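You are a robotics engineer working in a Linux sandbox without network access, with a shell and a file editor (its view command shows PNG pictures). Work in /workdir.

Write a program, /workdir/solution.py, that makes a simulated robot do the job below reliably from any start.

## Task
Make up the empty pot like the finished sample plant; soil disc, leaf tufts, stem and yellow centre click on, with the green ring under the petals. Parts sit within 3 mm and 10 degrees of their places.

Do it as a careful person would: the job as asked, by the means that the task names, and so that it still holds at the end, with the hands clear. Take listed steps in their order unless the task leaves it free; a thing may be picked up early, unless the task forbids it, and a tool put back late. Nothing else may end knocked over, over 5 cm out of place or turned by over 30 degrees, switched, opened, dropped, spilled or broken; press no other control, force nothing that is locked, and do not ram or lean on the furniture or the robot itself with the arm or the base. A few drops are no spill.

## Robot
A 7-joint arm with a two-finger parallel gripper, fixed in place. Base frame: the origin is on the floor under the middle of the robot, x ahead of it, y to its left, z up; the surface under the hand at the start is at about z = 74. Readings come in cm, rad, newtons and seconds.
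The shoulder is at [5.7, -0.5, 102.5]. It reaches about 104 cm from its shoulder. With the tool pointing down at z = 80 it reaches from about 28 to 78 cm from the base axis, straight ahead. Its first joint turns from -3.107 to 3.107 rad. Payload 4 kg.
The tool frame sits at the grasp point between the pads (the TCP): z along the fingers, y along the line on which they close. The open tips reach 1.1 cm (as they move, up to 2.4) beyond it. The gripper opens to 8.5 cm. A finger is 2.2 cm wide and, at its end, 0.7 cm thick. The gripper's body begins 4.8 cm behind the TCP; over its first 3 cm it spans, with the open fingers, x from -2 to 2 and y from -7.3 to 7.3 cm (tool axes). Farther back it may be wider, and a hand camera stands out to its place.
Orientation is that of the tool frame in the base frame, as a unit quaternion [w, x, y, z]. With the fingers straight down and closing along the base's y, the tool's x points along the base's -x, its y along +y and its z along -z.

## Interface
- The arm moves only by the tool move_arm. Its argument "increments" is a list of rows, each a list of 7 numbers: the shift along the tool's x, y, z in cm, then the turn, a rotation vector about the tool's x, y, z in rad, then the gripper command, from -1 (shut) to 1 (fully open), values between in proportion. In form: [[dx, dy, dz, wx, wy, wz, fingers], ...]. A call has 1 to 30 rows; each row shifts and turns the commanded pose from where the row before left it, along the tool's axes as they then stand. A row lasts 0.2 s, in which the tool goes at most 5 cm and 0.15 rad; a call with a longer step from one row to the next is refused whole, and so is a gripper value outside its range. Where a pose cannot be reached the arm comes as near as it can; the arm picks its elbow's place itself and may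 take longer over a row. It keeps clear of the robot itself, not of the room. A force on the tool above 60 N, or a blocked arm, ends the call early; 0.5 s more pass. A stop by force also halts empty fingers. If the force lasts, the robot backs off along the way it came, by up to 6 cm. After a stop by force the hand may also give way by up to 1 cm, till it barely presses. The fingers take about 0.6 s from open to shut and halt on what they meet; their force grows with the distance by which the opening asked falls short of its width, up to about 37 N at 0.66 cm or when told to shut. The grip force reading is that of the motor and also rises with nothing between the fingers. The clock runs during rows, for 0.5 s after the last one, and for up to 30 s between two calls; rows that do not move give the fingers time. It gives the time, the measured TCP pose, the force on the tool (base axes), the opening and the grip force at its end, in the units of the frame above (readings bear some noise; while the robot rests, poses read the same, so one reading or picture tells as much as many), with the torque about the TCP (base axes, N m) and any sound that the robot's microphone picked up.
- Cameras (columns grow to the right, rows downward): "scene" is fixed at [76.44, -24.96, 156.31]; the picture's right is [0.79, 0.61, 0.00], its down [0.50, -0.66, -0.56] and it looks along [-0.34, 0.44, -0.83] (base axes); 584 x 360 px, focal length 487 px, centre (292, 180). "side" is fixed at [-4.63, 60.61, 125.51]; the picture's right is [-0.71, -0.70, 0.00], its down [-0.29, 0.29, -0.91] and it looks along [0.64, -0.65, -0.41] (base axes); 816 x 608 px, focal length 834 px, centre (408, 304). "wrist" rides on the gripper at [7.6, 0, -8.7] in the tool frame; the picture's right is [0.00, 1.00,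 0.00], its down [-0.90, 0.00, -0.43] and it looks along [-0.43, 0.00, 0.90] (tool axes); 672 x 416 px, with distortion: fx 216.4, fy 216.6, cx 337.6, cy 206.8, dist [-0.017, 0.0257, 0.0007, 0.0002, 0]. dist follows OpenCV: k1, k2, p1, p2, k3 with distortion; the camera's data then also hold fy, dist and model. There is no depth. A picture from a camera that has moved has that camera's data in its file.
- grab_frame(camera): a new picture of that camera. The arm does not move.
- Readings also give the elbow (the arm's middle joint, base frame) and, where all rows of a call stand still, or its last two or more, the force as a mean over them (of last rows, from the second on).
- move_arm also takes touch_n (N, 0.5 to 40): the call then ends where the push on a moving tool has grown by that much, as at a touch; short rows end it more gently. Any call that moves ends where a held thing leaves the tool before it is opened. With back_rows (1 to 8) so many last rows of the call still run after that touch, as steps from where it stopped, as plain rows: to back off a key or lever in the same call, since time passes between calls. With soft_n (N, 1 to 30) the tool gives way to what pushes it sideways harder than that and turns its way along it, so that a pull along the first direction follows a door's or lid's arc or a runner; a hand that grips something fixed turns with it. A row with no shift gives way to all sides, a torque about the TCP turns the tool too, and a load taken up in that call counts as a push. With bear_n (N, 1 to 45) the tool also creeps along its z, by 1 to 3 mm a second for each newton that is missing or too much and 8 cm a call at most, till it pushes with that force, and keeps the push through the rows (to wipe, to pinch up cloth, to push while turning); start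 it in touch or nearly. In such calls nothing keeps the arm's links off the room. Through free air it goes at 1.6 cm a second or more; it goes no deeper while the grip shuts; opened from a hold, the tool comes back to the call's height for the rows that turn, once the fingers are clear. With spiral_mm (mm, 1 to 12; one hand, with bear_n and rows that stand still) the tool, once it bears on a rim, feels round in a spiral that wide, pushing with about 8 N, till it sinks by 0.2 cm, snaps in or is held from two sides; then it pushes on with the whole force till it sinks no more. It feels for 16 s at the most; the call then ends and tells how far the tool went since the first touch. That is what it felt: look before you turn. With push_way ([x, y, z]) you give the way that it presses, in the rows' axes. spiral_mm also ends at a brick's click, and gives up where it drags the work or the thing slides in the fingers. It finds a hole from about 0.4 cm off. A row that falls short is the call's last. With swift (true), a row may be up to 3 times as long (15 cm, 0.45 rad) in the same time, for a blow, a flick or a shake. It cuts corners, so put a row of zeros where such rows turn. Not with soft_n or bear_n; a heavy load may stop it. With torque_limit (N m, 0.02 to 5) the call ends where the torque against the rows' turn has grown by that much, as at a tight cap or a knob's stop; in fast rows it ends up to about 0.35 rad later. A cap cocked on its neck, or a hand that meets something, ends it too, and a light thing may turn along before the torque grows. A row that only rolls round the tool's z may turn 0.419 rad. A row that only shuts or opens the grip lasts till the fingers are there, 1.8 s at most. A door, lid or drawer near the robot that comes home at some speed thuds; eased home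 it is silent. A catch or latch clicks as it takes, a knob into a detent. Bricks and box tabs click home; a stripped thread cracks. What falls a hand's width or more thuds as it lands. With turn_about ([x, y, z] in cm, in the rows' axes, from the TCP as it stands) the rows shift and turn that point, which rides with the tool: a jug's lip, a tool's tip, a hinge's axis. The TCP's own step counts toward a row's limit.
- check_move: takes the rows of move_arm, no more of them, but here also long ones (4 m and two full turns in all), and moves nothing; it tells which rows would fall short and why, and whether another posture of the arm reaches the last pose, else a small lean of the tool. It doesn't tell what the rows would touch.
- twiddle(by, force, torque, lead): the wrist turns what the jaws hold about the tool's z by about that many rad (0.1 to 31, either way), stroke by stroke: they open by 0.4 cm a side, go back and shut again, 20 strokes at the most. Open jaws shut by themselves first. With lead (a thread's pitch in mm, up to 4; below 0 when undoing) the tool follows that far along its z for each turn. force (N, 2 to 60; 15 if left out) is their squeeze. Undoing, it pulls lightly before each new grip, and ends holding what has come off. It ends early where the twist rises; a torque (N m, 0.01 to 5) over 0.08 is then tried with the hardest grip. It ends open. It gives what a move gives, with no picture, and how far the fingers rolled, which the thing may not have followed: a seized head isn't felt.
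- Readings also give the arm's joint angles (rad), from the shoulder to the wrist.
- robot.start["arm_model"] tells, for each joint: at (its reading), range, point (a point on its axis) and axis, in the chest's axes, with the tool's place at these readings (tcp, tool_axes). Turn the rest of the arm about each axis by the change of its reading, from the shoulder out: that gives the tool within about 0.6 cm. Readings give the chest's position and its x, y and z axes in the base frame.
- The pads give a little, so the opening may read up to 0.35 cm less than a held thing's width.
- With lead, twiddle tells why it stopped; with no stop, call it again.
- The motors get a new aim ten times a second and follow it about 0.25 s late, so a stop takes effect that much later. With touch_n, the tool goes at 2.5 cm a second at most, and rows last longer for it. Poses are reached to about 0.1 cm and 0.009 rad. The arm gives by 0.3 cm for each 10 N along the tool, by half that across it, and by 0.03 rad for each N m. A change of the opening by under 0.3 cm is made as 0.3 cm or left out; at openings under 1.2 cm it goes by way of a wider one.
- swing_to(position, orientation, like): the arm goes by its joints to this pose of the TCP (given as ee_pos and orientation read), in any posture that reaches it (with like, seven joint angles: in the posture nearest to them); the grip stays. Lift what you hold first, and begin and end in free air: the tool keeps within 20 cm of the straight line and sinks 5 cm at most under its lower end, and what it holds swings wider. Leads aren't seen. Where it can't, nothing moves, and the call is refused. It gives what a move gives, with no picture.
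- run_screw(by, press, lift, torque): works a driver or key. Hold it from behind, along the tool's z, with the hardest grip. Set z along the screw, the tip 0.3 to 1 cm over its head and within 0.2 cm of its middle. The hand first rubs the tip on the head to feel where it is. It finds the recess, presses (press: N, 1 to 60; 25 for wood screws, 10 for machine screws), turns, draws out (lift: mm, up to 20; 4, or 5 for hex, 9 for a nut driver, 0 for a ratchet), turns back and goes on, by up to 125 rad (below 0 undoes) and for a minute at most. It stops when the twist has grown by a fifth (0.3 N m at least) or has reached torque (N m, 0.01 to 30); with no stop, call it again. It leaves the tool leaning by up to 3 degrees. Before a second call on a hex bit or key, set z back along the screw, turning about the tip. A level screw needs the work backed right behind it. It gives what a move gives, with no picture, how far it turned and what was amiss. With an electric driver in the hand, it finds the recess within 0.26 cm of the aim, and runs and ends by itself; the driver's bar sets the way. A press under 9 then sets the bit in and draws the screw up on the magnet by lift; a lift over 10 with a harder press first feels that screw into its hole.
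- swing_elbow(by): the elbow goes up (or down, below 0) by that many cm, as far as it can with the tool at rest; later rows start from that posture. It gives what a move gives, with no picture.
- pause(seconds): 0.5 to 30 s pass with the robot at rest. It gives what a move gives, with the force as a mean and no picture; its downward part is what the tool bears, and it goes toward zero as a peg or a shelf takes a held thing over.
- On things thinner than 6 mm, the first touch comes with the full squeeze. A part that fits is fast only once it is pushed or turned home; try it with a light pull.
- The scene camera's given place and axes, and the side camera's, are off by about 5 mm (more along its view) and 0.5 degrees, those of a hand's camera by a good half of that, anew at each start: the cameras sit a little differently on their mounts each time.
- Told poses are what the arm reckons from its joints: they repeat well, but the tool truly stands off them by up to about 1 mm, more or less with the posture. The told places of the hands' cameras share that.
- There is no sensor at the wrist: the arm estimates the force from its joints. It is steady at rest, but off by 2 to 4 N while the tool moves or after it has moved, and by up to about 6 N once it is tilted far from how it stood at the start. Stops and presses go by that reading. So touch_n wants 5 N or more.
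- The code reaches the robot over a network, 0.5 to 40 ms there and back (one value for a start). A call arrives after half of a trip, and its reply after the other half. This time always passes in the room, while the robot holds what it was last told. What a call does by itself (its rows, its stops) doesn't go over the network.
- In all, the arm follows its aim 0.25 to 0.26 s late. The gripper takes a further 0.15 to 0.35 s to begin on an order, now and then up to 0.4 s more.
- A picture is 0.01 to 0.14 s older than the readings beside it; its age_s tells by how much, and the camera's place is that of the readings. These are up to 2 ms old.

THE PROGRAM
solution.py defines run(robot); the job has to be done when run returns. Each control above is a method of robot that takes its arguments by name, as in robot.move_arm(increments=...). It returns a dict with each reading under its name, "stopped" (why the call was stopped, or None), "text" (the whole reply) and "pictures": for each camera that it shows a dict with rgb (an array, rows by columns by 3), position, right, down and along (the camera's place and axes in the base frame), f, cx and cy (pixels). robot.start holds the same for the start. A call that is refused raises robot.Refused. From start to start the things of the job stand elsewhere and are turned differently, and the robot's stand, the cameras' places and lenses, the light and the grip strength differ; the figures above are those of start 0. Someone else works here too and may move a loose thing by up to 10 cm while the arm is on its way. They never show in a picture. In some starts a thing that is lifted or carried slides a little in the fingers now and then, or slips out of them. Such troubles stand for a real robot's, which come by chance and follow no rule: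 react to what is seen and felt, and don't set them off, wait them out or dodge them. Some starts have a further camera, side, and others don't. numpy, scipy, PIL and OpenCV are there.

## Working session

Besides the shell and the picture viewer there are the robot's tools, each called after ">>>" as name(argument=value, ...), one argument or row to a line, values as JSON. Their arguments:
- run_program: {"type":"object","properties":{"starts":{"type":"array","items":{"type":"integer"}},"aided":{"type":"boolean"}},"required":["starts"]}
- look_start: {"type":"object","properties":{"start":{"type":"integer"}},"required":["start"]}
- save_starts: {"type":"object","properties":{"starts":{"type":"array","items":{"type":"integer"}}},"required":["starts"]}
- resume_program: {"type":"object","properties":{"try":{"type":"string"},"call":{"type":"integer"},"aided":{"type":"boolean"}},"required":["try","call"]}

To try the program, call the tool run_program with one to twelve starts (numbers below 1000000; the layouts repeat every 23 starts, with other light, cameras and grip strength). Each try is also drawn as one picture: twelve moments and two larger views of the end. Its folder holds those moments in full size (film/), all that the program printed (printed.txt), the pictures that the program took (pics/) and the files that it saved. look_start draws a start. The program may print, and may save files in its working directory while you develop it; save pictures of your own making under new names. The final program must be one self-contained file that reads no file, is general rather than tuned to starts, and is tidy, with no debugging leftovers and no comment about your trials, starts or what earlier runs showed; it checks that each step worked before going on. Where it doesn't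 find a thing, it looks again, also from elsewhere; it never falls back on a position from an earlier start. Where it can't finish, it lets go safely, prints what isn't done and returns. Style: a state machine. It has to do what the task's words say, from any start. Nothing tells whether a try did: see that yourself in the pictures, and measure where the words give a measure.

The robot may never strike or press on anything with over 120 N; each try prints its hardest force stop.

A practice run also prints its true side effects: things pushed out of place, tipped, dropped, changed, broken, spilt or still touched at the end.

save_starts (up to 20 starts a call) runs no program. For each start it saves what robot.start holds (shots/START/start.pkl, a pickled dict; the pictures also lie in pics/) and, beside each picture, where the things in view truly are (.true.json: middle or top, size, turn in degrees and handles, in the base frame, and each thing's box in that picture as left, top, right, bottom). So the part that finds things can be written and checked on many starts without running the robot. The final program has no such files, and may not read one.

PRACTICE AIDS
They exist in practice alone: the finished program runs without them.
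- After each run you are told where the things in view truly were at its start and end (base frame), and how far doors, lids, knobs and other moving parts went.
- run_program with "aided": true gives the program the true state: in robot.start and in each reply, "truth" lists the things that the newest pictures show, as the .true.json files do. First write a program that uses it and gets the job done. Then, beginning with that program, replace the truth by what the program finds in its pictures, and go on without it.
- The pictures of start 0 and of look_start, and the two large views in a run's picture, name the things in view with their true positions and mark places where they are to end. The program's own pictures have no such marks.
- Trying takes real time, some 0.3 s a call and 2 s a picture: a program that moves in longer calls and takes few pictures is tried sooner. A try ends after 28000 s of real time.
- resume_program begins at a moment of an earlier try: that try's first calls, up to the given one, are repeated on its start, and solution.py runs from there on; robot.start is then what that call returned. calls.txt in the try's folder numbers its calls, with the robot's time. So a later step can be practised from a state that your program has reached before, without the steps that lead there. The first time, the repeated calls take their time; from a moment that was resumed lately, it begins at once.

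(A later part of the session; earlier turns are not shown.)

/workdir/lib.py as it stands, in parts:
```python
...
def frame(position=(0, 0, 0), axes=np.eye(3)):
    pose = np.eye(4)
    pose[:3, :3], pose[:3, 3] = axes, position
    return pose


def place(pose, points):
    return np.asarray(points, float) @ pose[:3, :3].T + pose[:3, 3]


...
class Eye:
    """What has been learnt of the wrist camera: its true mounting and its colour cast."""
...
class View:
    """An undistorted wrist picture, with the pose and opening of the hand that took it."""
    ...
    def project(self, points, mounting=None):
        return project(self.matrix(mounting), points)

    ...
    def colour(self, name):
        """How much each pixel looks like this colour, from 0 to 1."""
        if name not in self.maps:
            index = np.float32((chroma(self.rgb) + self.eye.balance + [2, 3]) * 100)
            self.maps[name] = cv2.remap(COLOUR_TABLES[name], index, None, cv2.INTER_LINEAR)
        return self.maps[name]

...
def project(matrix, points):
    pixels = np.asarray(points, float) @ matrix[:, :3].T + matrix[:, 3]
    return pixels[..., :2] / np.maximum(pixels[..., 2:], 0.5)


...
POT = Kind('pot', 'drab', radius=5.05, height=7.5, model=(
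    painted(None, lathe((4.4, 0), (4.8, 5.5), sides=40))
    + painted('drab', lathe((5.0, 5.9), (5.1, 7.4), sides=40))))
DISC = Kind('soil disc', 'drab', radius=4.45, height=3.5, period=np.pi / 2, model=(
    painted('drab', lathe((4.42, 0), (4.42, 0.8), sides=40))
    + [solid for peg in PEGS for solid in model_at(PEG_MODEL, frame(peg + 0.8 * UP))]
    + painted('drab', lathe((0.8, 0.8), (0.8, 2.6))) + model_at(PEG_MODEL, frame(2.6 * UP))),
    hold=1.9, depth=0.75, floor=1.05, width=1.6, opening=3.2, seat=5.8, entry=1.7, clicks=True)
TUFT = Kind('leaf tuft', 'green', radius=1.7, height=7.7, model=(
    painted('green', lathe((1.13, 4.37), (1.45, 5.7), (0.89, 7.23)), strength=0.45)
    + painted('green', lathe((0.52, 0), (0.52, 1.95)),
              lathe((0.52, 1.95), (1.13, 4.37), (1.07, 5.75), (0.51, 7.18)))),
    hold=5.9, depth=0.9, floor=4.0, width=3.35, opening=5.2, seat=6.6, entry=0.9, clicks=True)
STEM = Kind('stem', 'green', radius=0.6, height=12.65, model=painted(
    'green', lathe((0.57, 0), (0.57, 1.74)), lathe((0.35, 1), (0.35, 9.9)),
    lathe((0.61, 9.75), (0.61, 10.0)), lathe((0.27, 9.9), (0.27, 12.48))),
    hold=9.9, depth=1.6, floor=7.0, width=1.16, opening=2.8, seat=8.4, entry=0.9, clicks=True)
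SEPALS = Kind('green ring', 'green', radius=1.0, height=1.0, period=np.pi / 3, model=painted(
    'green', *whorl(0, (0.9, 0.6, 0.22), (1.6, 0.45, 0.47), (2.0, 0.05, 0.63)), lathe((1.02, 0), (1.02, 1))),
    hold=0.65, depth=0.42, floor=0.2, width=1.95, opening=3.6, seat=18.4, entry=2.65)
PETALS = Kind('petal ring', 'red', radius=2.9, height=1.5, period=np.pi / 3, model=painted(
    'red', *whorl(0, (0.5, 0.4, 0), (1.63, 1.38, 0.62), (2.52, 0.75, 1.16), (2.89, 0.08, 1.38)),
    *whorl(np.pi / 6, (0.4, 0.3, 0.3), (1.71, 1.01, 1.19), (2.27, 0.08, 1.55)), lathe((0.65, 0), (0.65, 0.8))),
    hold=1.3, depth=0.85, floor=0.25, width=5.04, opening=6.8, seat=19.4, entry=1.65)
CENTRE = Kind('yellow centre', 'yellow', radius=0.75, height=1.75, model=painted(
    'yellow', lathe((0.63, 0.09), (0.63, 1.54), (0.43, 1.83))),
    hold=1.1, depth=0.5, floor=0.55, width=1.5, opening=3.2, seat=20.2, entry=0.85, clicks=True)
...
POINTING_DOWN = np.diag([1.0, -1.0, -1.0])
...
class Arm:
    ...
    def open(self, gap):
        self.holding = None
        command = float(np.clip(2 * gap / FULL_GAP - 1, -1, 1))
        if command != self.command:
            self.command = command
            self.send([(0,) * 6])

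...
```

```bash
cd /workdir && sed -n 1,260p runs/010_start12/log.txt | cut -c1-260
```

```text
== find_work  t=0 call=0
   #1 2r  [50.29, -15.42, 108.06] F[0.4, -1.0, -0.9] g8.5 q7=-2.54 q3=0.77  
   #2 0r  [41.92, -12.45, 108.54] F[-0.3, -0.6, 0.9] g8.5 q7=0.10 q3=-0.32  
   #3 pic 0
== survey  t=9.3 call=3
   #4 13r  [43.45, -27.52, 102.08] F[0.6, 0.2, -1.0] g8.5 q7=0.73 q3=-0.16  
   #5 pic 1
   #6 15r  [63.47, -27.49, 102.02] F[-0.2, -0.3, 0.5] g8.5 q7=0.45 q3=-0.16  
   #7 pic 2
   #8 18r  [63.49, -0.64, 102.0] F[0.3, -0.5, 1.2] g8.5 q7=-0.04 q3=-0.15  mean force: [0.15, -0.3, 1.07]
   #9 pic 3
   #10 18r  [63.5, 26.33, 101.98] F[0.2, -0.8, -0.2] g8.5 q7=-0.55 q3=-0.15  mean force: [0.38, -0.64, -0.02]
   #11 pic 4
   #12 15r  [43.44, 26.52, 102.01] F[0.3, -0.9, 0.4] g8.5 q7=-0.81 q3=-0.19  mean force: [0.06, -0.84, 0.46]
   #13 pic 5
   #14 18r  [43.37, -0.47, 102.02] F[0.5, -1.5, 0.2] g8.5 q7=0.02 q3=0.05  mean force: [0.19, -1.54, 0.29]
   #15 pic 6
    pot [64.36 -5.87 78.63] lean 0 h0 err [-0.04  0.13  0.03] tilt 0
    petal ring [54.48 -6.4  75.57] lean 0 h0 err [ 0.08  0.2  -0.13] tilt 0
    stem [ 67.92 -16.38  81.24] lean 0 h0 err [0.02 0.12 0.04] tilt 0
    soil disc [55.18  8.15 76.58] lean 0 h0 err [ 0.08  0.15 -0.02] tilt 0
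    green ring [ 51.51 -15.76  74.41] lean 0 h0 err [ 0.01  0.14 -0.09] tilt 0
    leaf tuft [66.43 12.27 78.7 ] lean 0 h0 err [ 0.03  0.17 -0.  ] tilt 0
    leaf tuft [66.53 23.7  78.67] lean 0 h0 err [ 0.03  0.2  -0.03] tilt 0
    leaf tuft [72.24 10.   78.65] lean 0 h0 err [ 0.04  0.2  -0.05] tilt 0
    yellow centre [ 75.55 -12.89  75.71] lean 0 h0 err [ 0.05  0.21 -0.09] tilt 0
    leaf tuft [43.21 18.23 77.7 ] lean 0 h0 err [ 0.01  0.23 -0.1 ] tilt 0
    cpu 23.1
== steady_pot  t=32.8 call=15
   #16 15r  [62.02, 0.39, 90.53] F[-0.2, -0.7, 0.1] g8.5 q7=-0.06 q3=0.07  
   #17 pic 7
   #18 9r  [55.39, -4.93, 90.36] F[0.2, -1.9, -0.7] g8.5 q7=0.03 q3=0.08  
   #19 pic 8
   #20 9r  [60.77, -11.61, 90.37] F[0.3, -0.6, -0.2] g8.5 q7=0.15 q3=0.08  mean force: [0.5, -1.12, 0.12]
   #21 pic 9
    pot [64.42 -5.93 78.63] lean 0 h0 err [0.02 0.07 0.03] tilt 0
== choose  t=63.7 call=21
== inspect soil disc t=63.7 call=21
   #22 18r  [50.76, 13.24, 84.31] F[0.0, -0.2, 0.5] g8.5 q7=-0.04 q3=-0.03  
   #23 pic 10
   #24 9r  [46.47, 5.82, 84.34] F[1.3, -0.8, -1.0] g8.5 q7=0.09 q3=-0.04  mean force: [0.92, -1.21, -0.67]
   #25 pic 11
   #26 9r  [53.74, 1.53, 84.27] F[1.4, -1.8, 1.0] g8.5 q7=0.21 q3=-0.04  
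   #27 pic 12
    soil disc [55.13  8.04 76.64] lean 0 h0 err [0.03 0.04 0.04] tilt 0
== grasp soil disc t=73.4 call=27
   #28 1r  [53.79, 1.55, 84.3] F[1.0, -1.3, 0.6] g3.18 q7=0.21 q3=-0.04  mean force: [1.11, -1.49, 0.83]
   #29 8r  [55.13, 8.09, 81.23] F[0.0, -0.2, 0.1] g3.18 q7=0.08 q3=-0.03  
   #30 pic 13
      fit n=7 v=1 score 0.93 moved [0.03 0.   0.  ] rot [0. 0. 0.]
   #31 1r  [55.12, 7.95, 81.27] F[0.2, -1.1, 0.9] g3.18 q7=0.08 q3=-0.03  
   #32 8r {'touch_n': 7} [55.28, 8.07, 78.36] F[0.6, -1.0, 0.1] g3.18 q7=0.08 q3=-0.03  
   #33 1r  [55.28, 8.08, 78.38] F[0.9, -0.6, 0.5] g1.61 q7=0.08 q3=-0.03  mean force: [0.8, -0.86, 0.43]
   #34 1r  [55.28, 8.08, 78.38] F[1.0, -0.7, 0.7] g1.61 q7=0.08 q3=-0.03  mean force: [0.95, -0.59, 0.62]
   #35 4r {'touch_n': 25} [55.17, 8.11, 79.9] F[0.5, -0.5, 0.6] g1.61 q7=0.08 q3=-0.03  
   #36 1r  [55.21, 8.1, 82.32] F[0.6, -1.0, -1.3] g1.61 q7=0.08 q3=-0.03  
   #37 pic 14
      fit n=7 v=1 score 0.92 moved [-0.04 -0.05 -0.06] rot [0.   0.   0.27]
    held [-0.18  0.04  3.53] [ 0.  0. -1.] soil disc [55.06  8.01 80.53] lean 0 h168 err [ 0.06  0.01 -0.07] tilt 0
== aim soil disc t=84.6 call=37
   #38 15r  [58.5, -9.35, 92.9] F[1.3, -0.8, -0.1] g1.61 q7=0.65 q3=-0.10  mean force: [0.72, -0.7, 0.09]
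   #39 pic 15
      fit n=2 v=1 score 0.96 moved [-0.03 -0.05  0.  ] rot [0. 0. 0.]
      fit n=7 v=1 score 0.92 moved [-0.06 -0.06 -0.12] rot [0.   0.   0.23]
    held [-0.27  0.06  3.65] [ 0.  0. -1.] soil disc [58.31 -9.53 91.  ] lean 0 h30 err [ 0.01 -0.03 -0.2 ] tilt 0
    seat [64.39 -5.99 80.68] vs pot [0. 0. 0.] pot [64.39 -5.99 78.63] lean 0 h0 err [-0.01  0.01  0.03] tilt 0
== insert soil disc t=88.4 call=39
   #40 3r  [64.58, -5.69, 92.85] F[0.2, -0.8, 0.7] g1.61 q7=0.58 q3=-0.09 rel [0.05 0.1  8.52] 
   #41 2r  [64.59, -5.86, 86.69] F[0.8, 0.0, 1.3] g1.61 q7=0.58 q3=-0.09 rel [-0.02 -0.06  2.36] 
   #42 1r  [64.58, -5.84, 86.67] F[1.0, -0.1, 0.9] g1.61 q7=0.58 q3=-0.09 rel [-0.02 -0.03  2.34] 
   #43 16r {'touch_n': 5.0} [64.61, -5.83, 84.29] F[0.1, -0.8, 0.7] g1.61 q7=0.58 q3=-0.09 rel [ 0.02 -0.04 -0.04] stopped in row 16: the force on the tool changed by as much as was asked; the commanded pose now lies on the row's line, as far along as the tool
   #44 5r {'bear_n': 14} [64.66, -5.84, 84.26] F[-3.9, -1.5, 14.1] g1.61 q7=0.57 q3=-0.09 rel [ 0.05 -0.08 -0.07] mean force: [-3.2, -1.27, 11.33]
   #45 5r {'bear_n': 20} [64.59, -5.85, 84.16] F[-5.9, -1.8, 18.9] g1.61 q7=0.58 q3=-0.09 rel [-0.   -0.05 -0.17] mean force: [-5.41, -1.73, 17.94] ; heard: snap
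== release soil disc t=98.3 call=45
   #46 1r  [64.6, -5.85, 84.16] F[-3.4, -2.0, 12.0] g1.61 q7=0.58 q3=-0.09  
   #47 1r  [64.6, -5.85, 84.16] F[0.2, -0.9, 0.4] g2.45 q7=0.58 q3=-0.09  mean force: [0.19, -1.07, 0.66]
   #48 2r  [64.57, -5.78, 88.39] F[0.4, -1.1, 0.6] g2.45 q7=0.58 q3=-0.09  
   #49 pic 16
      fit n=9 v=1 score 0.96 moved [0.06 0.   0.  ] rot [ 0.    0.   -0.45]
>> soil disc fitted
== choose  t=101.5 call=49
== inspect leaf tuft t=101.5 call=49
   #50 15r  [67.83, 15.03, 88.5] F[0.6, -0.6, 0.6] g2.45 q7=0.02 q3=-0.02  mean force: [0.65, -0.5, 0.39]
   #51 pic 17
   #52 11r  [70.94, 3.46, 88.47] F[0.8, -1.7, 0.2] g2.45 q7=0.20 q3=-0.02  mean force: [0.96, -1.74, 0.26]
   #53 pic 18
    leaf tuft [72.27  9.93 78.79] lean 0 h0 err [0.07 0.13 0.09] tilt 0
== grasp leaf tuft t=108.2 call=53
   #54 1r  [70.94, 3.47, 88.49] F[0.8, -1.6, 0.2] g5.25 q7=0.20 q3=-0.02  mean force: [0.88, -1.7, 0.22]
   #55 8r  [72.27, 9.91, 85.27] F[-0.2, -1.4, 0.5] g5.25 q7=0.11 q3=-0.02  
   #56 pic 19
      fit n=3 v=1 score 0.81 moved [-0.03 -0.02  0.  ] rot [0. 0. 0.]
   #57 1r  [72.26, 9.91, 85.19] F[-0.4, -1.3, 0.4] g5.25 q7=0.11 q3=-0.02  
   #58 8r {'touch_n': 7} [72.22, 9.9, 82.26] F[2.1, -0.6, 0.8] g5.25 q7=0.10 q3=-0.01  
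   #59 1r  [72.23, 9.91, 82.27] F[2.2, -0.1, 1.0] g3.29 q7=0.10 q3=-0.01  mean force: [2.12, -0.26, 0.96]
   #60 1r  [72.23, 9.91, 82.27] F[2.2, -0.2, 1.0] g3.29 q7=0.10 q3=-0.01  mean force: [2.14, -0.24, 1.01]
   #61 4r {'touch_n': 25} [72.24, 9.88, 83.77] F[0.5, 0.6, 0.7] g3.29 q7=0.10 q3=-0.01  
   #62 1r  [72.17, 9.87, 86.23] F[0.7, -0.8, -0.1] g3.29 q7=0.10 q3=-0.01  
   #63 pic 20
      fit n=3 v=1 score 0.80 moved [-0.27 -0.13 -0.5 ] rot [-1.42  1.1  -0.01]
    held [-0.24  0.01  7.82] [ 0.02 -0.01 -1.  ] leaf tuft [72.    9.83 82.26] lean 2 h52 err [-0.1   0.03 -0.44] tilt 0
== aim leaf tuft t=119.5 call=63
   #64 13r  [66.87, -4.24, 94.16] F[0.5, -1.0, 0.4] g3.29 q7=0.71 q3=-0.13  mean force: [0.22, -1.3, 0.09]
   #65 pic 21
      fit n=9 v=1 score 0.95 moved [0.02 0.06 0.  ] rot [ 0.    0.   -0.24]
      fit n=1 v=1 score 0.54 moved [-0.02 -0.    0.  ] rot [0. 0. 0.]
      fit n=3 v=1 score 0.81 moved [-0.07 -0.06 -0.02] rot [-0.1   1.18  0.03]
    held [-0.33  0.02  7.84] [ 0.04  0.   -1.  ] leaf tuft [66.78 -4.26 90.17] lean 1 h-9 err [-0.12 -0.06 -0.53] tilt 2
    seat [66.72 -4.13 81.48] vs pot [-0.02 -0.    0.  ] pot [64.46 -5.93 78.63] lean 0 h0 err [0.06 0.07 0.03] tilt 0
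== insert leaf tuft t=122.9 call=65
   #66 1r  [66.7, -4.08, 94.14] F[1.4, -1.4, 1.0] g3.29 q7=0.71 q3=-0.13 rel [-0.03  0.01  4.82] 
   #67 1r  [66.82, -4.05, 90.79] F[1.8, -1.3, -0.5] g3.29 q7=0.70 q3=-0.12 rel [ 0.09 -0.04  1.47] 
   #68 1r  [66.66, -4.11, 90.84] F[1.5, -0.9, -0.7] g3.29 q7=0.70 q3=-0.12 rel [-0.06  0.01  1.52] 
   #69 12r {'touch_n': 5.0} [66.69, -4.13, 89.78] F[0.7, -1.0, 2.0] g3.29 q7=0.70 q3=-0.12 rel [-0.07 -0.02  0.46] stopped in row 8: the force on the tool changed by as much as was asked; the commanded pose now lies on the row's line, as far along as the tool 
   #70 5r {'bear_n': 14} [66.72, -4.12, 89.77] F[-2.7, -0.7, 14.1] g3.29 q7=0.70 q3=-0.12 rel [-0.04 -0.05  0.45] mean force: [-2.08, -0.77, 11.42]
   #71 5r {'bear_n': 20} [66.87, -4.02, 89.75] F[-1.7, -0.3, 20.0] g3.29 q7=0.70 q3=-0.12 rel [ 0.2  -0.08  0.43] mean force: [-1.79, -0.32, 18.3]
   #72 5r {'bear_n': 26} [67.01, -3.93, 89.72] F[-0.8, 1.1, 26.3] g3.25 q7=0.70 q3=-0.12 rel [ 0.42 -0.13  0.4 ] mean force: [-1.33, 0.87, 24.48]
   #73 5r {'bear_n': 31} [67.24, -3.82, 89.65] F[0.5, 2.1, 29.7] g3.25 q7=0.70 q3=-0.13 rel [ 0.73 -0.21  0.33] mean force: [-0.27, 1.68, 28.58]
   #74 1r  [66.93, -4.04, 88.95] F[4.6, 0.1, 1.0] g3.25 q7=0.70 q3=-0.12 rel [ 0.25 -0.13 -0.37] 
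>> the leaf tuft did not go in
== aim leaf tuft t=134.5 call=74
   #75 8r  [66.57, -4.21, 94.12] F[0.1, -0.5, 0.7] g3.25 q7=0.71 q3=-0.13  mean force: [0.24, -0.54, 0.65]
   #76 pic 22
      fit n=9 v=1 score 0.96 moved [-0.11  0.1   0.  ] rot [0.   0.   2.73]
      fit n=1 v=1 score 0.55 moved [0. 0. 0.] rot [0. 0. 0.]
      fit n=3 v=1 score 0.81 moved [-0.38 -0.15  0.06] rot [-0.98  3.24  0.07]
    held [-0.73 -0.1   7.76] [ 0.09  0.02 -1.  ] leaf tuft [66.35 -4.31 90.18] lean 4 h11 err [-0.15 -0.11 -0.52] tilt 3
    seat [66.54 -3.92 81.48] vs pot [0. 0. 0.] pot [64.35 -5.83 78.63] lean 0 h0 err [ 0.05 -0.03  0.03] tilt 0
== insert leaf tuft t=136.8 call=76
   #77 1r  [66.45, -3.9, 94.18] F[-0.3, -1.0, 0.4] g3.25 q7=0.75 q3=-0.15 rel [-0.05 -0.01  4.9 ] 
   #78 1r  [66.44, -3.82, 90.71] F[0.1, -1.6, -0.7] g3.25 q7=0.75 q3=-0.15 rel [-0.01  0.07  1.43] 
   #79 1r  [66.6, -3.8, 90.74] F[0.8, -0.5, -0.2] g3.25 q7=0.75 q3=-0.15 rel [ 0.13 -0.04  1.46] 
   #80 1r  [66.5, -3.93, 90.73] F[0.3, -1.4, 0.1] g3.25 q7=0.76 q3=-0.15 rel [-0.04 -0.05  1.45] 
   #81 12r {'touch_n': 5.0} [66.42, -3.99, 89.48] F[0.7, 0.0, 0.3] g3.25 q7=0.76 q3=-0.15 rel [-0.14 -0.04  0.2 ] stopped in row 9: the force on the tool changed by as much as was asked; the commanded pose now lies on the row's line, as far along as the tool g
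   #82 5r {'bear_n': 14} [66.5, -3.93, 88.86] F[-3.2, -0.1, 14.1] g3.25 q7=0.76 q3=-0.15 rel [-0.03 -0.07 -0.42] mean force: [-1.86, -0.21, 8.58]
   #83 5r {'bear_n': 20} [66.53, -3.91, 88.78] F[-4.7, -0.1, 18.7] g3.25 q7=0.76 q3=-0.15 rel [ 0.04 -0.11 -0.5 ] mean force: [-4.1, 0.07, 17.77] ; heard: snap
== release leaf tuft t=145.6 call=83
   #84 1r  [66.53, -3.91, 88.79] F[-2.5, -0.7, 10.8] g3.25 q7=0.76 q3=-0.15  
   #85 1r  [66.53, -3.9, 88.78] F[0.9, -1.2, 0.1] g4.27 q7=0.76 q3=-0.15  mean force: [-0.29, -1.43, 0.1]
   #86 2r  [66.5, -3.91, 93.33] F[-0.1, -1.0, -0.8] g4.27 q7=0.76 q3=-0.15  
   #87 pic 23
      fit n=12 v=1 score 0.90 moved [0.06 0.   0.  ] rot [ 0.    0.   -0.61]
      fit n=3 v=1 score 0.81 moved [-0. -0.  0.] rot [0. 0. 0.]
>> leaf tuft fitted
== choose  t=148.8 call=87
== inspect leaf tuft t=148.8 call=87
   #88 16r  [61.89, 17.26, 88.52] F[-0.8, -0.7, 0.5] g4.27 q7=-0.04 q3=-0.02  
   #89 pic 24
   #90 10r  [65.09, 5.63, 88.57] F[-0.3, -2.4, 0.9] g4.27 q7=0.16 q3=-0.02  mean force: [0.03, -2.74, 0.8]
   #91 pic 25
    leaf tuft [66.44 12.23 78.75] lean 0 h0 err [0.04 0.13 0.05] tilt 0
== grasp leaf tuft t=155.5 call=91
   #92 1r  [65.09, 5.64, 88.59] F[-0.3, -2.6, 0.8] g5.21 q7=0.16 q3=-0.02  mean force: [-0.27, -2.54, 0.81]
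   #93 8r  [66.45, 12.21, 85.18] F[0.0, -0.6, 1.4] g5.21 q7=0.05 q3=-0.02  
   #94 pic 26
      fit n=3 v=1 score 0.81 moved [ 0.06 -0.02  0.  ] rot [0. 0. 0.]
   #95 1r  [66.42, 12.2, 85.16] F[0.0, -0.3, 1.2] g5.21 q7=0.05 q3=-0.02  
   #96 8r {'touch_n': 7} [66.55, 12.25, 82.06] F[0.3, -0.6, -0.4] g5.21 q7=0.05 q3=-0.02  
   #97 1r  [66.56, 12.25, 82.11] F[0.4, -0.9, -0.3] g3.36 q7=0.05 q3=-0.02  mean force: [0.26, -0.83, -0.2]
   #98 1r  [66.56, 12.25, 82.11] F[0.1, -0.8, -0.4] g3.36 q7=0.05 q3=-0.02  mean force: [0.23, -0.83, -0.23]
   #99 4r {'touch_n': 25} [66.56, 12.25, 83.61] F[-0.1, -1.5, 0.2] g3.36 q7=0.05 q3=-0.02  
   #100 1r  [66.55, 12.23, 86.05] F[0.1, -0.7, -1.9] g3.36 q7=0.05 q3=-0.02  
   #101 pic 27
      fit n=3 v=1 score 0.81 moved [-0.28 -0.11 -0.35] rot [-1.1   0.91  0.  ]
    held [-0.35  0.05  7.51] [ 0.02 -0.02 -1.  ] leaf tuft [66.28 12.18 82.39] lean 1 h50 err [-0.12 -0.02 -0.31] tilt 0
== aim leaf tuft t=166.7 call=101
   #102 17r  [66.42, -8.13, 94.04] F[0.3, -2.2, -0.3] g3.33 q7=-0.63 q3=0.23  
   #103 pic 28
      fit n=12 v=1 score 0.94 moved [0.05 0.06 0.  ] rot [0.   0.   0.29]
      fit n=1 v=1 score 0.61 moved [0.   0.01 0.  ] rot [0. 0. 0.]
      fit n=3 v=1 score 0.82 moved [ 0.08  0.07 -0.17] rot [-0.55 -0.86  0.  ]
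    held [-0.36 -0.06  7.68] [ 0.   -0.01 -1.  ] leaf tuft [66.36 -7.86 90.2 ] lean 1 h123 err [ 0.06  0.24 -0.5 ] tilt 1
    seat [66.37 -7.95 81.48] vs pot [0.   0.01 0.  ] pot [64.47 -5.77 78.63] lean 0 h0 err [0.17 0.03 0.03] tilt 0
== insert leaf tuft t=171.0 call=103
   #104 1r  [66.45, -8.38, 94.07] F[0.4, -0.6, -0.2] g3.33 q7=-0.62 q3=0.22 rel [ 0.03 -0.05  4.91] 
   #105 1r  [66.49, -8.23, 90.56] F[0.9, -0.2, -0.3] g3.33 q7=-0.62 q3=0.22 rel [-0.06  0.05  1.4 ] 
   #106 1r  [66.52, -8.34, 90.61] F[0.9, -0.5, 0.0] g3.33 q7=-0.61 q3=0.22 rel [0.06 0.03 1.45] 
   #107 1r  [66.52, -8.32, 90.61] F[0.8, -0.6, -0.1] g3.33 q7=-0.61 q3=0.22 rel [0.05 0.05 1.45] 
   #108 12r {'touch_n': 5.0} [66.44, -8.26, 89.58] F[-0.3, -0.7, 0.4] g3.33 q7=-0.61 q3=0.21 rel [-0.07 -0.    0.42] stopped in row 9: the force on the tool changed by as much as was asked; the commanded pose now lies on the row's line, as far along as the too
   #109 5r {'bear_n': 14} [66.56, -8.31, 88.81] F[-2.4, -1.0, 12.4] g3.33 q7=-0.61 q3=0.21 rel [ 0.08  0.09 -0.35] mean force: [-1.73, -0.65, 7.7]
   #110 5r {'bear_n': 20} [66.65, -8.35, 88.72] F[-4.1, -0.7, 20.0] g3.33 q7=-0.61 q3=0.21 rel [ 0.21  0.15 -0.44] mean force: [-3.3, -0.8, 17.57] ; heard: snap
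== release leaf tuft t=179.6 call=110
   #111 1r  [66.61, -8.3, 88.72] F[-1.5, -1.0, 11.6] g3.33 q7=-0.61 q3=0.21  
   #112 1r  [66.58, -8.31, 88.71] F[0.6, -0.5, 0.4] g4.23 q7=-0.61 q3=0.21  mean force: [0.38, -0.51, 0.89]
   #113 2r  [66.53, -8.35, 93.14] F[0.7, -0.9, 0.5] g4.23 q7=-0.62 q3=0.22  
   #114 pic 29
      fit n=15 v=1 score 0.87 moved [0.03 0.02 0.  ] rot [0.   0.   0.12]
      fit n=3 v=1 score 0.80 moved [-0.07  0.05  0.  ] rot [0. 0. 0.]
>> leaf tuft fitted
== choose  t=183.0 call=114
== inspect leaf tuft t=183.0 call=114
   #115 23r  [62.12, 28.74, 88.47] F[-0.1, -1.0, -0.4] g4.23 q7=-0.23 q3=-0.04  
   #116 pic 30
   #117 11r  [65.22, 17.11, 88.52] F[-1.0, -0.2, 1.4] g4.23 q7=-0.03 q3=-0.04  mean force: [-0.58, -0.42, 1.23]
   #118 pic 31
    leaf tuft [66.52 23.64 78.7 ] lean 0 h0 err [0.02 0.14 0.  ] tilt 0
== grasp leaf tuft t=191.3 call=118
   #119 1r  [65.21, 17.11, 88.51] F[-0.8, -0.2, 1.5] g5.25 q7=-0.03 q3=-0.04  mean force: [-0.95, -0.15, 1.5]
   #120 8r  [66.56, 23.64, 85.21] F[0.1, -1.2, 0.0] g5.25 q7=-0.13 q3=-0.04  
   #121 pic 32
      fit n=3 v=1 score 0.80 moved [ 0.01 -0.03  0.  ] rot [0. 0. 0.]
   #122 1r  [66.42, 23.61, 85.14] F[0.0, -0.6, -0.2] g5.25 q7=-0.12 q3=-0.04  
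   #123 8r {'touch_n': 7} [66.6, 23.64, 82.13] F[0.1, -1.4, 1.1] g5.25 q7=-0.12 q3=-0.04  
   #124 1r  [66.59, 23.65, 82.13] F[0.2, -1.2, 1.2] g3.33 q7=-0.12 q3=-0.04  mean force: [0.29, -1.21, 1.18]
   #125 1r  [66.59, 23.65, 82.13] F[0.4, -1.1, 1.2] g3.33 q7=-0.12 q3=-0.04  mean force: [0.34, -1.18, 1.17]
   #126 4r {'touch_n': 25} [66.57, 23.64, 83.6] F[0.5, -0.9, -0.1] g3.33 q7=-0.12 q3=-0.04  
   #127 1r  [66.51, 23.63, 86.02] F[2.0, -0.2, 0.1] g3.33 q7=-0.12 q3=-0.04  
   #128 pic 33
      fit n=3 v=1 score 0.82 moved [-0.15 -0.11 -0.28] rot [-1.17  0.74  0.  ]
    held [-0.25  0.07  7.55] [ 0.02 -0.02 -1.  ] leaf tuft [66.32 23.57 82.32] lean 1 h54 err [-0.08  0.07 -0.28] tilt 1
== aim leaf tuft t=202.6 call=128
   #129 27r  [62.31, -7.73, 94.02] F[1.9, -0.9, 0.4] g3.33 q7=-2.03 q3=0.58  
   #130 pic 34
      fit n=15 v=1 score 0.95 moved [ 0.09 -0.13  0.  ] rot [0.   0.   0.11]
      fit n=1 v=1 score 0.69 moved [0.03 0.01 0.  ] rot [0. 0. 0.]
      fit n=3 v=1 score 0.83 moved [ 0.04 -0.19  0.43] rot [-1.58 -0.46  0.02]
    held [-0.15 -0.1   7.13] [ 0.01  0.01 -1.  ] leaf tuft [62.43 -7.76 90.74] lean 1 h98 err [ 0.13 -0.06  0.14] tilt 1
    seat [62.44 -7.77 81.48] vs pot [0.03 0.01 0.  ] pot [64.6  -5.87 78.63] lean 0 h0 err [ 0.3  -0.07  0.03] tilt 0
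== insert leaf tuft t=208.8 call=130
   #131 1r  [62.33, -7.77, 94.02] F[0.4, 0.2, -0.4] g3.33 q7=-2.02 q3=0.57 rel [-0.05  0.    5.41] 
   #132 2r  [62.31, -7.81, 90.1] F[0.3, -0.7, -0.5] g3.33 q7=-1.99 q3=0.56 rel [0.   0.   1.49] 
   #133 12r {'touch_n': 5.0} [62.26, -7.82, 88.91] F[0.9, -0.3, 1.4] g3.33 q7=-1.99 q3=0.56 rel [ 0.05 -0.01  0.3 ] stopped in row 10: the force on the tool changed by as much as was asked; the commanded pose now lies on the row's line, as far along as the too
   #134 5r {'bear_n': 14} [62.29, -7.86, 88.83] F[-2.6, 0.5, 15.0] g3.33 q7=-1.98 q3=0.55 rel [0.04 0.03 0.22] mean force: [-1.92, 0.28, 11.62]
   #135 5r {'bear_n': 20} [62.29, -7.87, 88.75] F[-4.4, 0.6, 20.2] g3.33 q7=-1.98 q3=0.55 rel [0.02 0.03 0.14] mean force: [-4.08, 0.66, 18.72] ; heard: snap
== release leaf tuft t=216.4 call=135
   #136 1r  [62.28, -7.87, 88.76] F[-1.8, -0.3, 11.0] g3.33 q7=-1.99 q3=0.55  
   #137 1r  [62.27, -7.87, 88.76] F[2.0, -0.8, 1.5] g4.23 q7=-1.99 q3=0.56  mean force: [1.58, -0.8, 1.79]
   #138 2r  [62.3, -7.82, 93.43] F[1.8, 0.0, -0.4] g4.23 q7=-2.02 q3=0.57  
   #139 pic 35
      fit n=18 v=1 score 0.87 moved [-0.02  0.    0.  ] rot [0.   0.   0.87]
      fit n=3 v=1 score 0.81 moved [0.06 0.04 0.  ] rot [0. 0. 0.]
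>> leaf tuft fitted
== choose  t=219.7 call=139
== inspect leaf tuft t=219.7 call=139
   #140 27r  [37.51, 21.89, 87.61] F[0.0, -0.8, 0.3] g4.23 q7=-0.19 q3=-0.20  
   #141 pic 36
   #142 11r  [43.64, 11.42, 87.59] F[0.4, -1.4, 0.2] g4.23 q7=0.13 q3=-0.18  
   #143 pic 37
    leaf tuft [43.22 18.05 77.82] lean 0 h0 err [0.02 0.05 0.02] tilt 0
== grasp leaf tuft t=228.8 call=143
   #144 1r  [43.64, 11.43, 87.6] F[0.3, -1.3, 0.1] g5.25 q7=0.13 q3=-0.18  mean force: [0.27, -1.43, 0.15]
   #145 8r  [43.29, 18.1, 84.19] F[0.3, -1.8, -0.5] g5.25 q7=-0.04 q3=-0.17  
   #146 pic 38
      fit n=3 v=1 score 0.71 moved [-0.    0.02  0.  ] rot [0. 0. 0.]
   #147 1r  [43.18, 18.06, 84.21] F[0.1, -2.2, -0.5] g5.25 q7=-0.05 q3=-0.17  
   #148 8r {'touch_n': 7} [43.15, 18.01, 81.22] F[0.6, -0.3, 0.3] g5.25 q7=-0.07 q3=-0.15  
   #149 1r  [43.16, 18.01, 81.24] F[0.9, -0.4, 0.7] g3.39 q7=-0.07 q3=-0.15  mean force: [0.85, -0.35, 0.52]
   #150 1r  [43.16, 18.01, 81.24] F[1.1, -0.4, 0.7] g3.39 q7=-0.07 q3=-0.15  mean force: [0.93, -0.34, 0.75]
   #151 4r {'touch_n': 25} [43.19, 17.96, 82.78] F[1.1, -0.3, 0.0] g3.39 q7=-0.06 q3=-0.16  
   #152 1r  [43.18, 18.06, 85.27] F[1.0, -1.9, -0.9] g3.39 q7=-0.05 q3=-0.17  
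   #153 pic 39
      fit n=3 v=1 score 0.78 moved [-0.81 -0.5  -1.11] rot [-2.49  2.75  0.  ]
    held [-0.81  0.02  8.37] [ 0.06 -0.01 -1.  ] leaf tuft [42.64 17.77 80.75] lean 4 h41 err [-0.56 -0.23 -1.15] tilt 0
== aim leaf tuft t=240.0 call=153
   #154 20r  [62.57, -3.45, 94.76] F[1.3, -0.9, 0.5] g3.39 q7=2.13 q3=-0.57  
   #155 pic 40
      fit n=18 v=1 score 0.90 moved [-0.12  0.01  0.  ] rot [0.   0.   0.06]
      fit n=1 v=1 score 0.68 moved [ 0.05 -0.02  0.  ] rot [0. 0. 0.]
      fit n=3 v=1 score 0.91 moved [-0.26  0.17  0.13] rot [0.87 2.88 0.06]
    held [-0.51 -0.06  8.26] [ 0.01  0.02 -1.  ] leaf tuft [62.66 -3.63 90.33] lean 3 h-19 err [ 0.36 -0.33 -1.07] tilt 4
```

View /workdir/runs/010_start12/film.png

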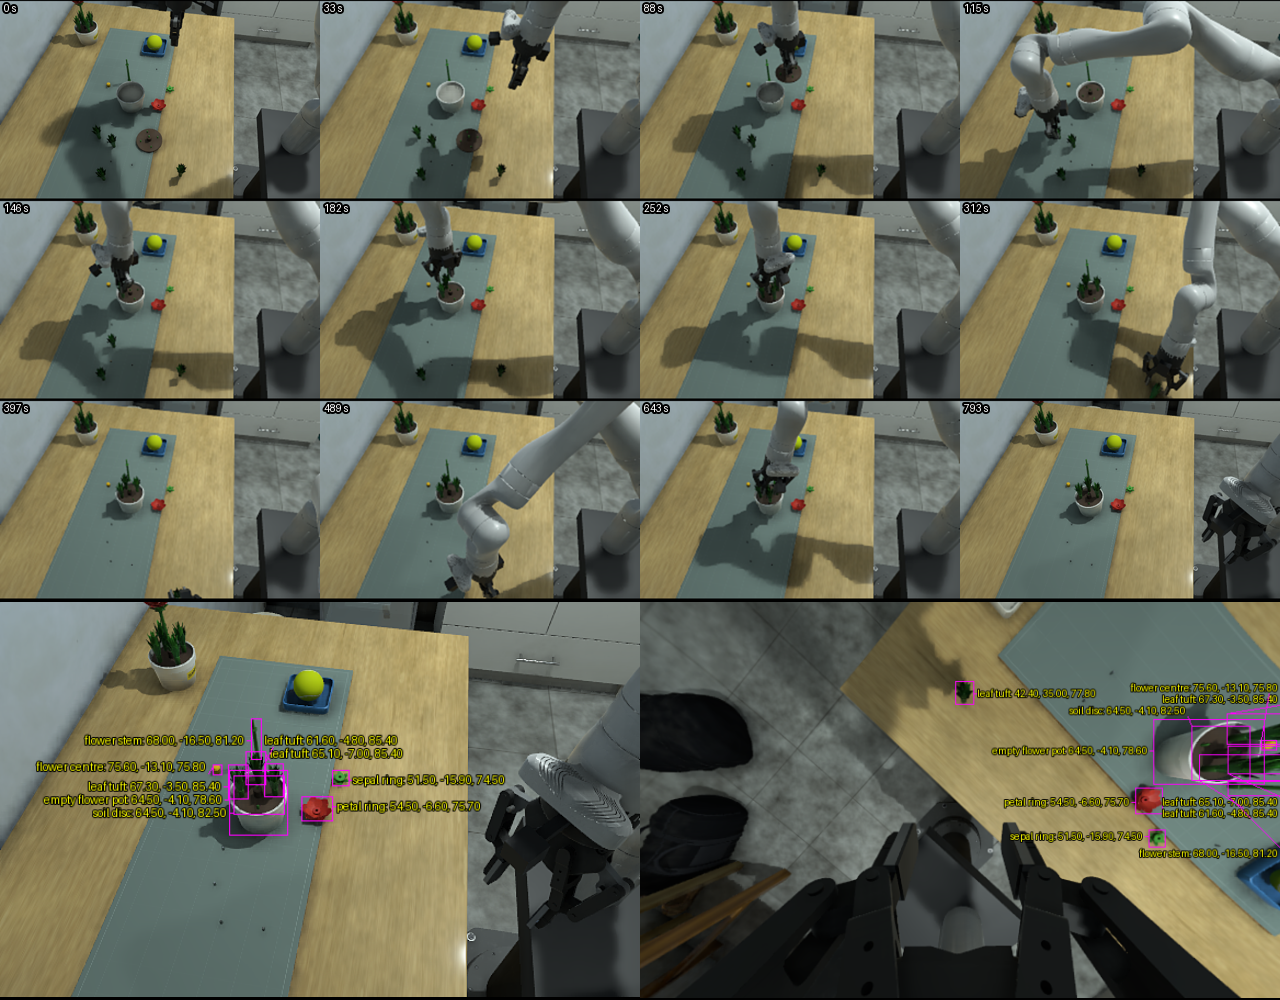

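```bash
cd /workdir && cat ds.py sheet.py && cat > rv.py <<'EOF'
"""load views of a dev run"""
import pickle, sys, numpy as np, cv2
from lib import *
import lib
np.set_printoptions(precision=2,suppress=True,linewidth=200)
NM={'empty flower pot':POT,'soil disc':DISC,'leaf tuft':TUFT,'flower stem':STEM,'sepal ring':SEPALS,'petal ring':PETALS,'flower centre':CENTRE}
def load(run):
    import glob
    d=pickle.load(open(glob.glob(f'/workdir/runs/{run}*/dev.pkl')[0],'rb'))
    eye=Eye(d['mounting'],d['balance']); out=[]
    for s in d['shots']:
        s=dict(s); s['rgb']=cv2.imdecode(s['rgb'],1)
        v=View(s,frame(s['p'],s['R']),s['gap'],eye); v.s=s; out.append(v)
    return out
def crop(v,pt,half=70,zoom=4,models=(),maps=None):
    c=v.project(pt); x0,y0=int(c[0]-half),int(c[1]-half)
    img=v.rgb if maps is None else np.uint8(np.dstack([v.colour(m)*255 for m in (maps*3)[:3]]))
    if maps is None: img=np.uint8(255*(img/255.)**0.7)
    M=np.float32([[zoom,0,-x0*zoom+zoom/2-.5],[0,zoom,-y0*zoom+zoom/2-.5]])
    im=cv2.warpAffine(img,M,(2*half*zoom,2*half*zoom),flags=cv2.INTER_CUBIC)
    for solids,col in models:
        for s in solids:
            p=(v.project(s)-[x0,y0])*zoom+zoom/2-.5
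            cv2.polylines(im,[cv2.convexHull(np.int32(np.round(p*16)))],True,col,1,cv2.LINE_AA,4)
    return im
def grid(ims,cols,path='/workdir/v/a.png'):
    h=max(i.shape[0] for i in ims); w=max(i.shape[1] for i in ims)
    rows=-(-len(ims)//cols); G=np.zeros((rows*h,cols*w,3),np.uint8)
    for k,i in enumerate(ims): G[k//cols*h:k//cols*h+i.shape[0],k%cols*w:k%cols*w+i.shape[1]]=i
    cv2.imwrite(path,G[...,::-1])
def sol(kind,pose): return [place(pose,s) for _,_,s in kind.model]
EOF
python3 -c "
from rv import *
V=load('010')
ims=[]
for i in (19,20,21,27,28,33,34,39):
    v=V[i]; h=frame([0,0,7.4],POINTING_DOWN)
    ims.append(crop(v,place(v.tool,[0,0,3 if i!=19 else 6]),55,3))
grid(ims,4)
"
```

```text
from lib import *
import pickle, sheet
np.set_printoptions(precision=3,suppress=True,linewidth=170)
STARTS=(0,2,5,6,7,8,17,19,20,21)
def mk(p,eye):
    v=View(p,frame(p['p'],p['R']),p['gap'],eye); v.tag=p['tag']; v.truth=p['truth']; return v
def views(s,cal=True):
    S=sheet.load(f'/workdir/runs/009_start{s}'); eye=Eye(); eye.balance=white_balance(S[0]['rgb'])
    if cal: eye.mounting=calibrate([mk(p,eye) for p in S[:6]])
    return [mk(p,eye) for p in S]
PAL=dict(green=(0,255,0),red=(0,0,255),yellow=(0,255,255),brown=(255,0,255),white=(255,255,255),blue=(255,0,0),board=(90,70,0),wood=(0,60,90))
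def paint(v):
    im=sum(v.colour(c)[...,None]*np.array(k) for c,k in PAL.items()); im=np.clip(im,0,255).astype(np.uint8); im[v.free==0]//=3; return im
def pic(v): return sheet.bgr({'rgb':v.rgb})
import sys, pickle, glob, cv2, numpy as np
def last(): return sorted(glob.glob('/workdir/runs/*'))[-1]
def bgr(pic,gamma=0.7): return cv2.cvtColor((255*(pic['rgb']/255.)**gamma).astype(np.uint8),cv2.COLOR_RGB2BGR)
def grid(ims,cols,name='a'):
    ims=list(ims)
    while len(ims)%cols: ims.append(ims[0]*0)
    cv2.imwrite(f'/workdir/v/{name}.png',np.vstack([np.hstack(ims[i:i+cols]) for i in range(0,len(ims),cols)]))
def wsheet(S,idx,box=(246,130,430,330),s=2,cols=5,name='a'):
    ims=[]
    for i in idx:
        im=cv2.resize(bgr(S[i])[box[1]:box[3],box[0]:box[2]],None,fx=s,fy=s,interpolation=cv2.INTER_CUBIC)
        cv2.putText(im,f"{i} {S[i]['tag']}",(4,16),0,0.55,(0,255,255),1); ims.append(im)
    grid(ims,cols,name)
def load(run=None): return pickle.load(open((run or last())+'/shots.pkl','rb'))
```

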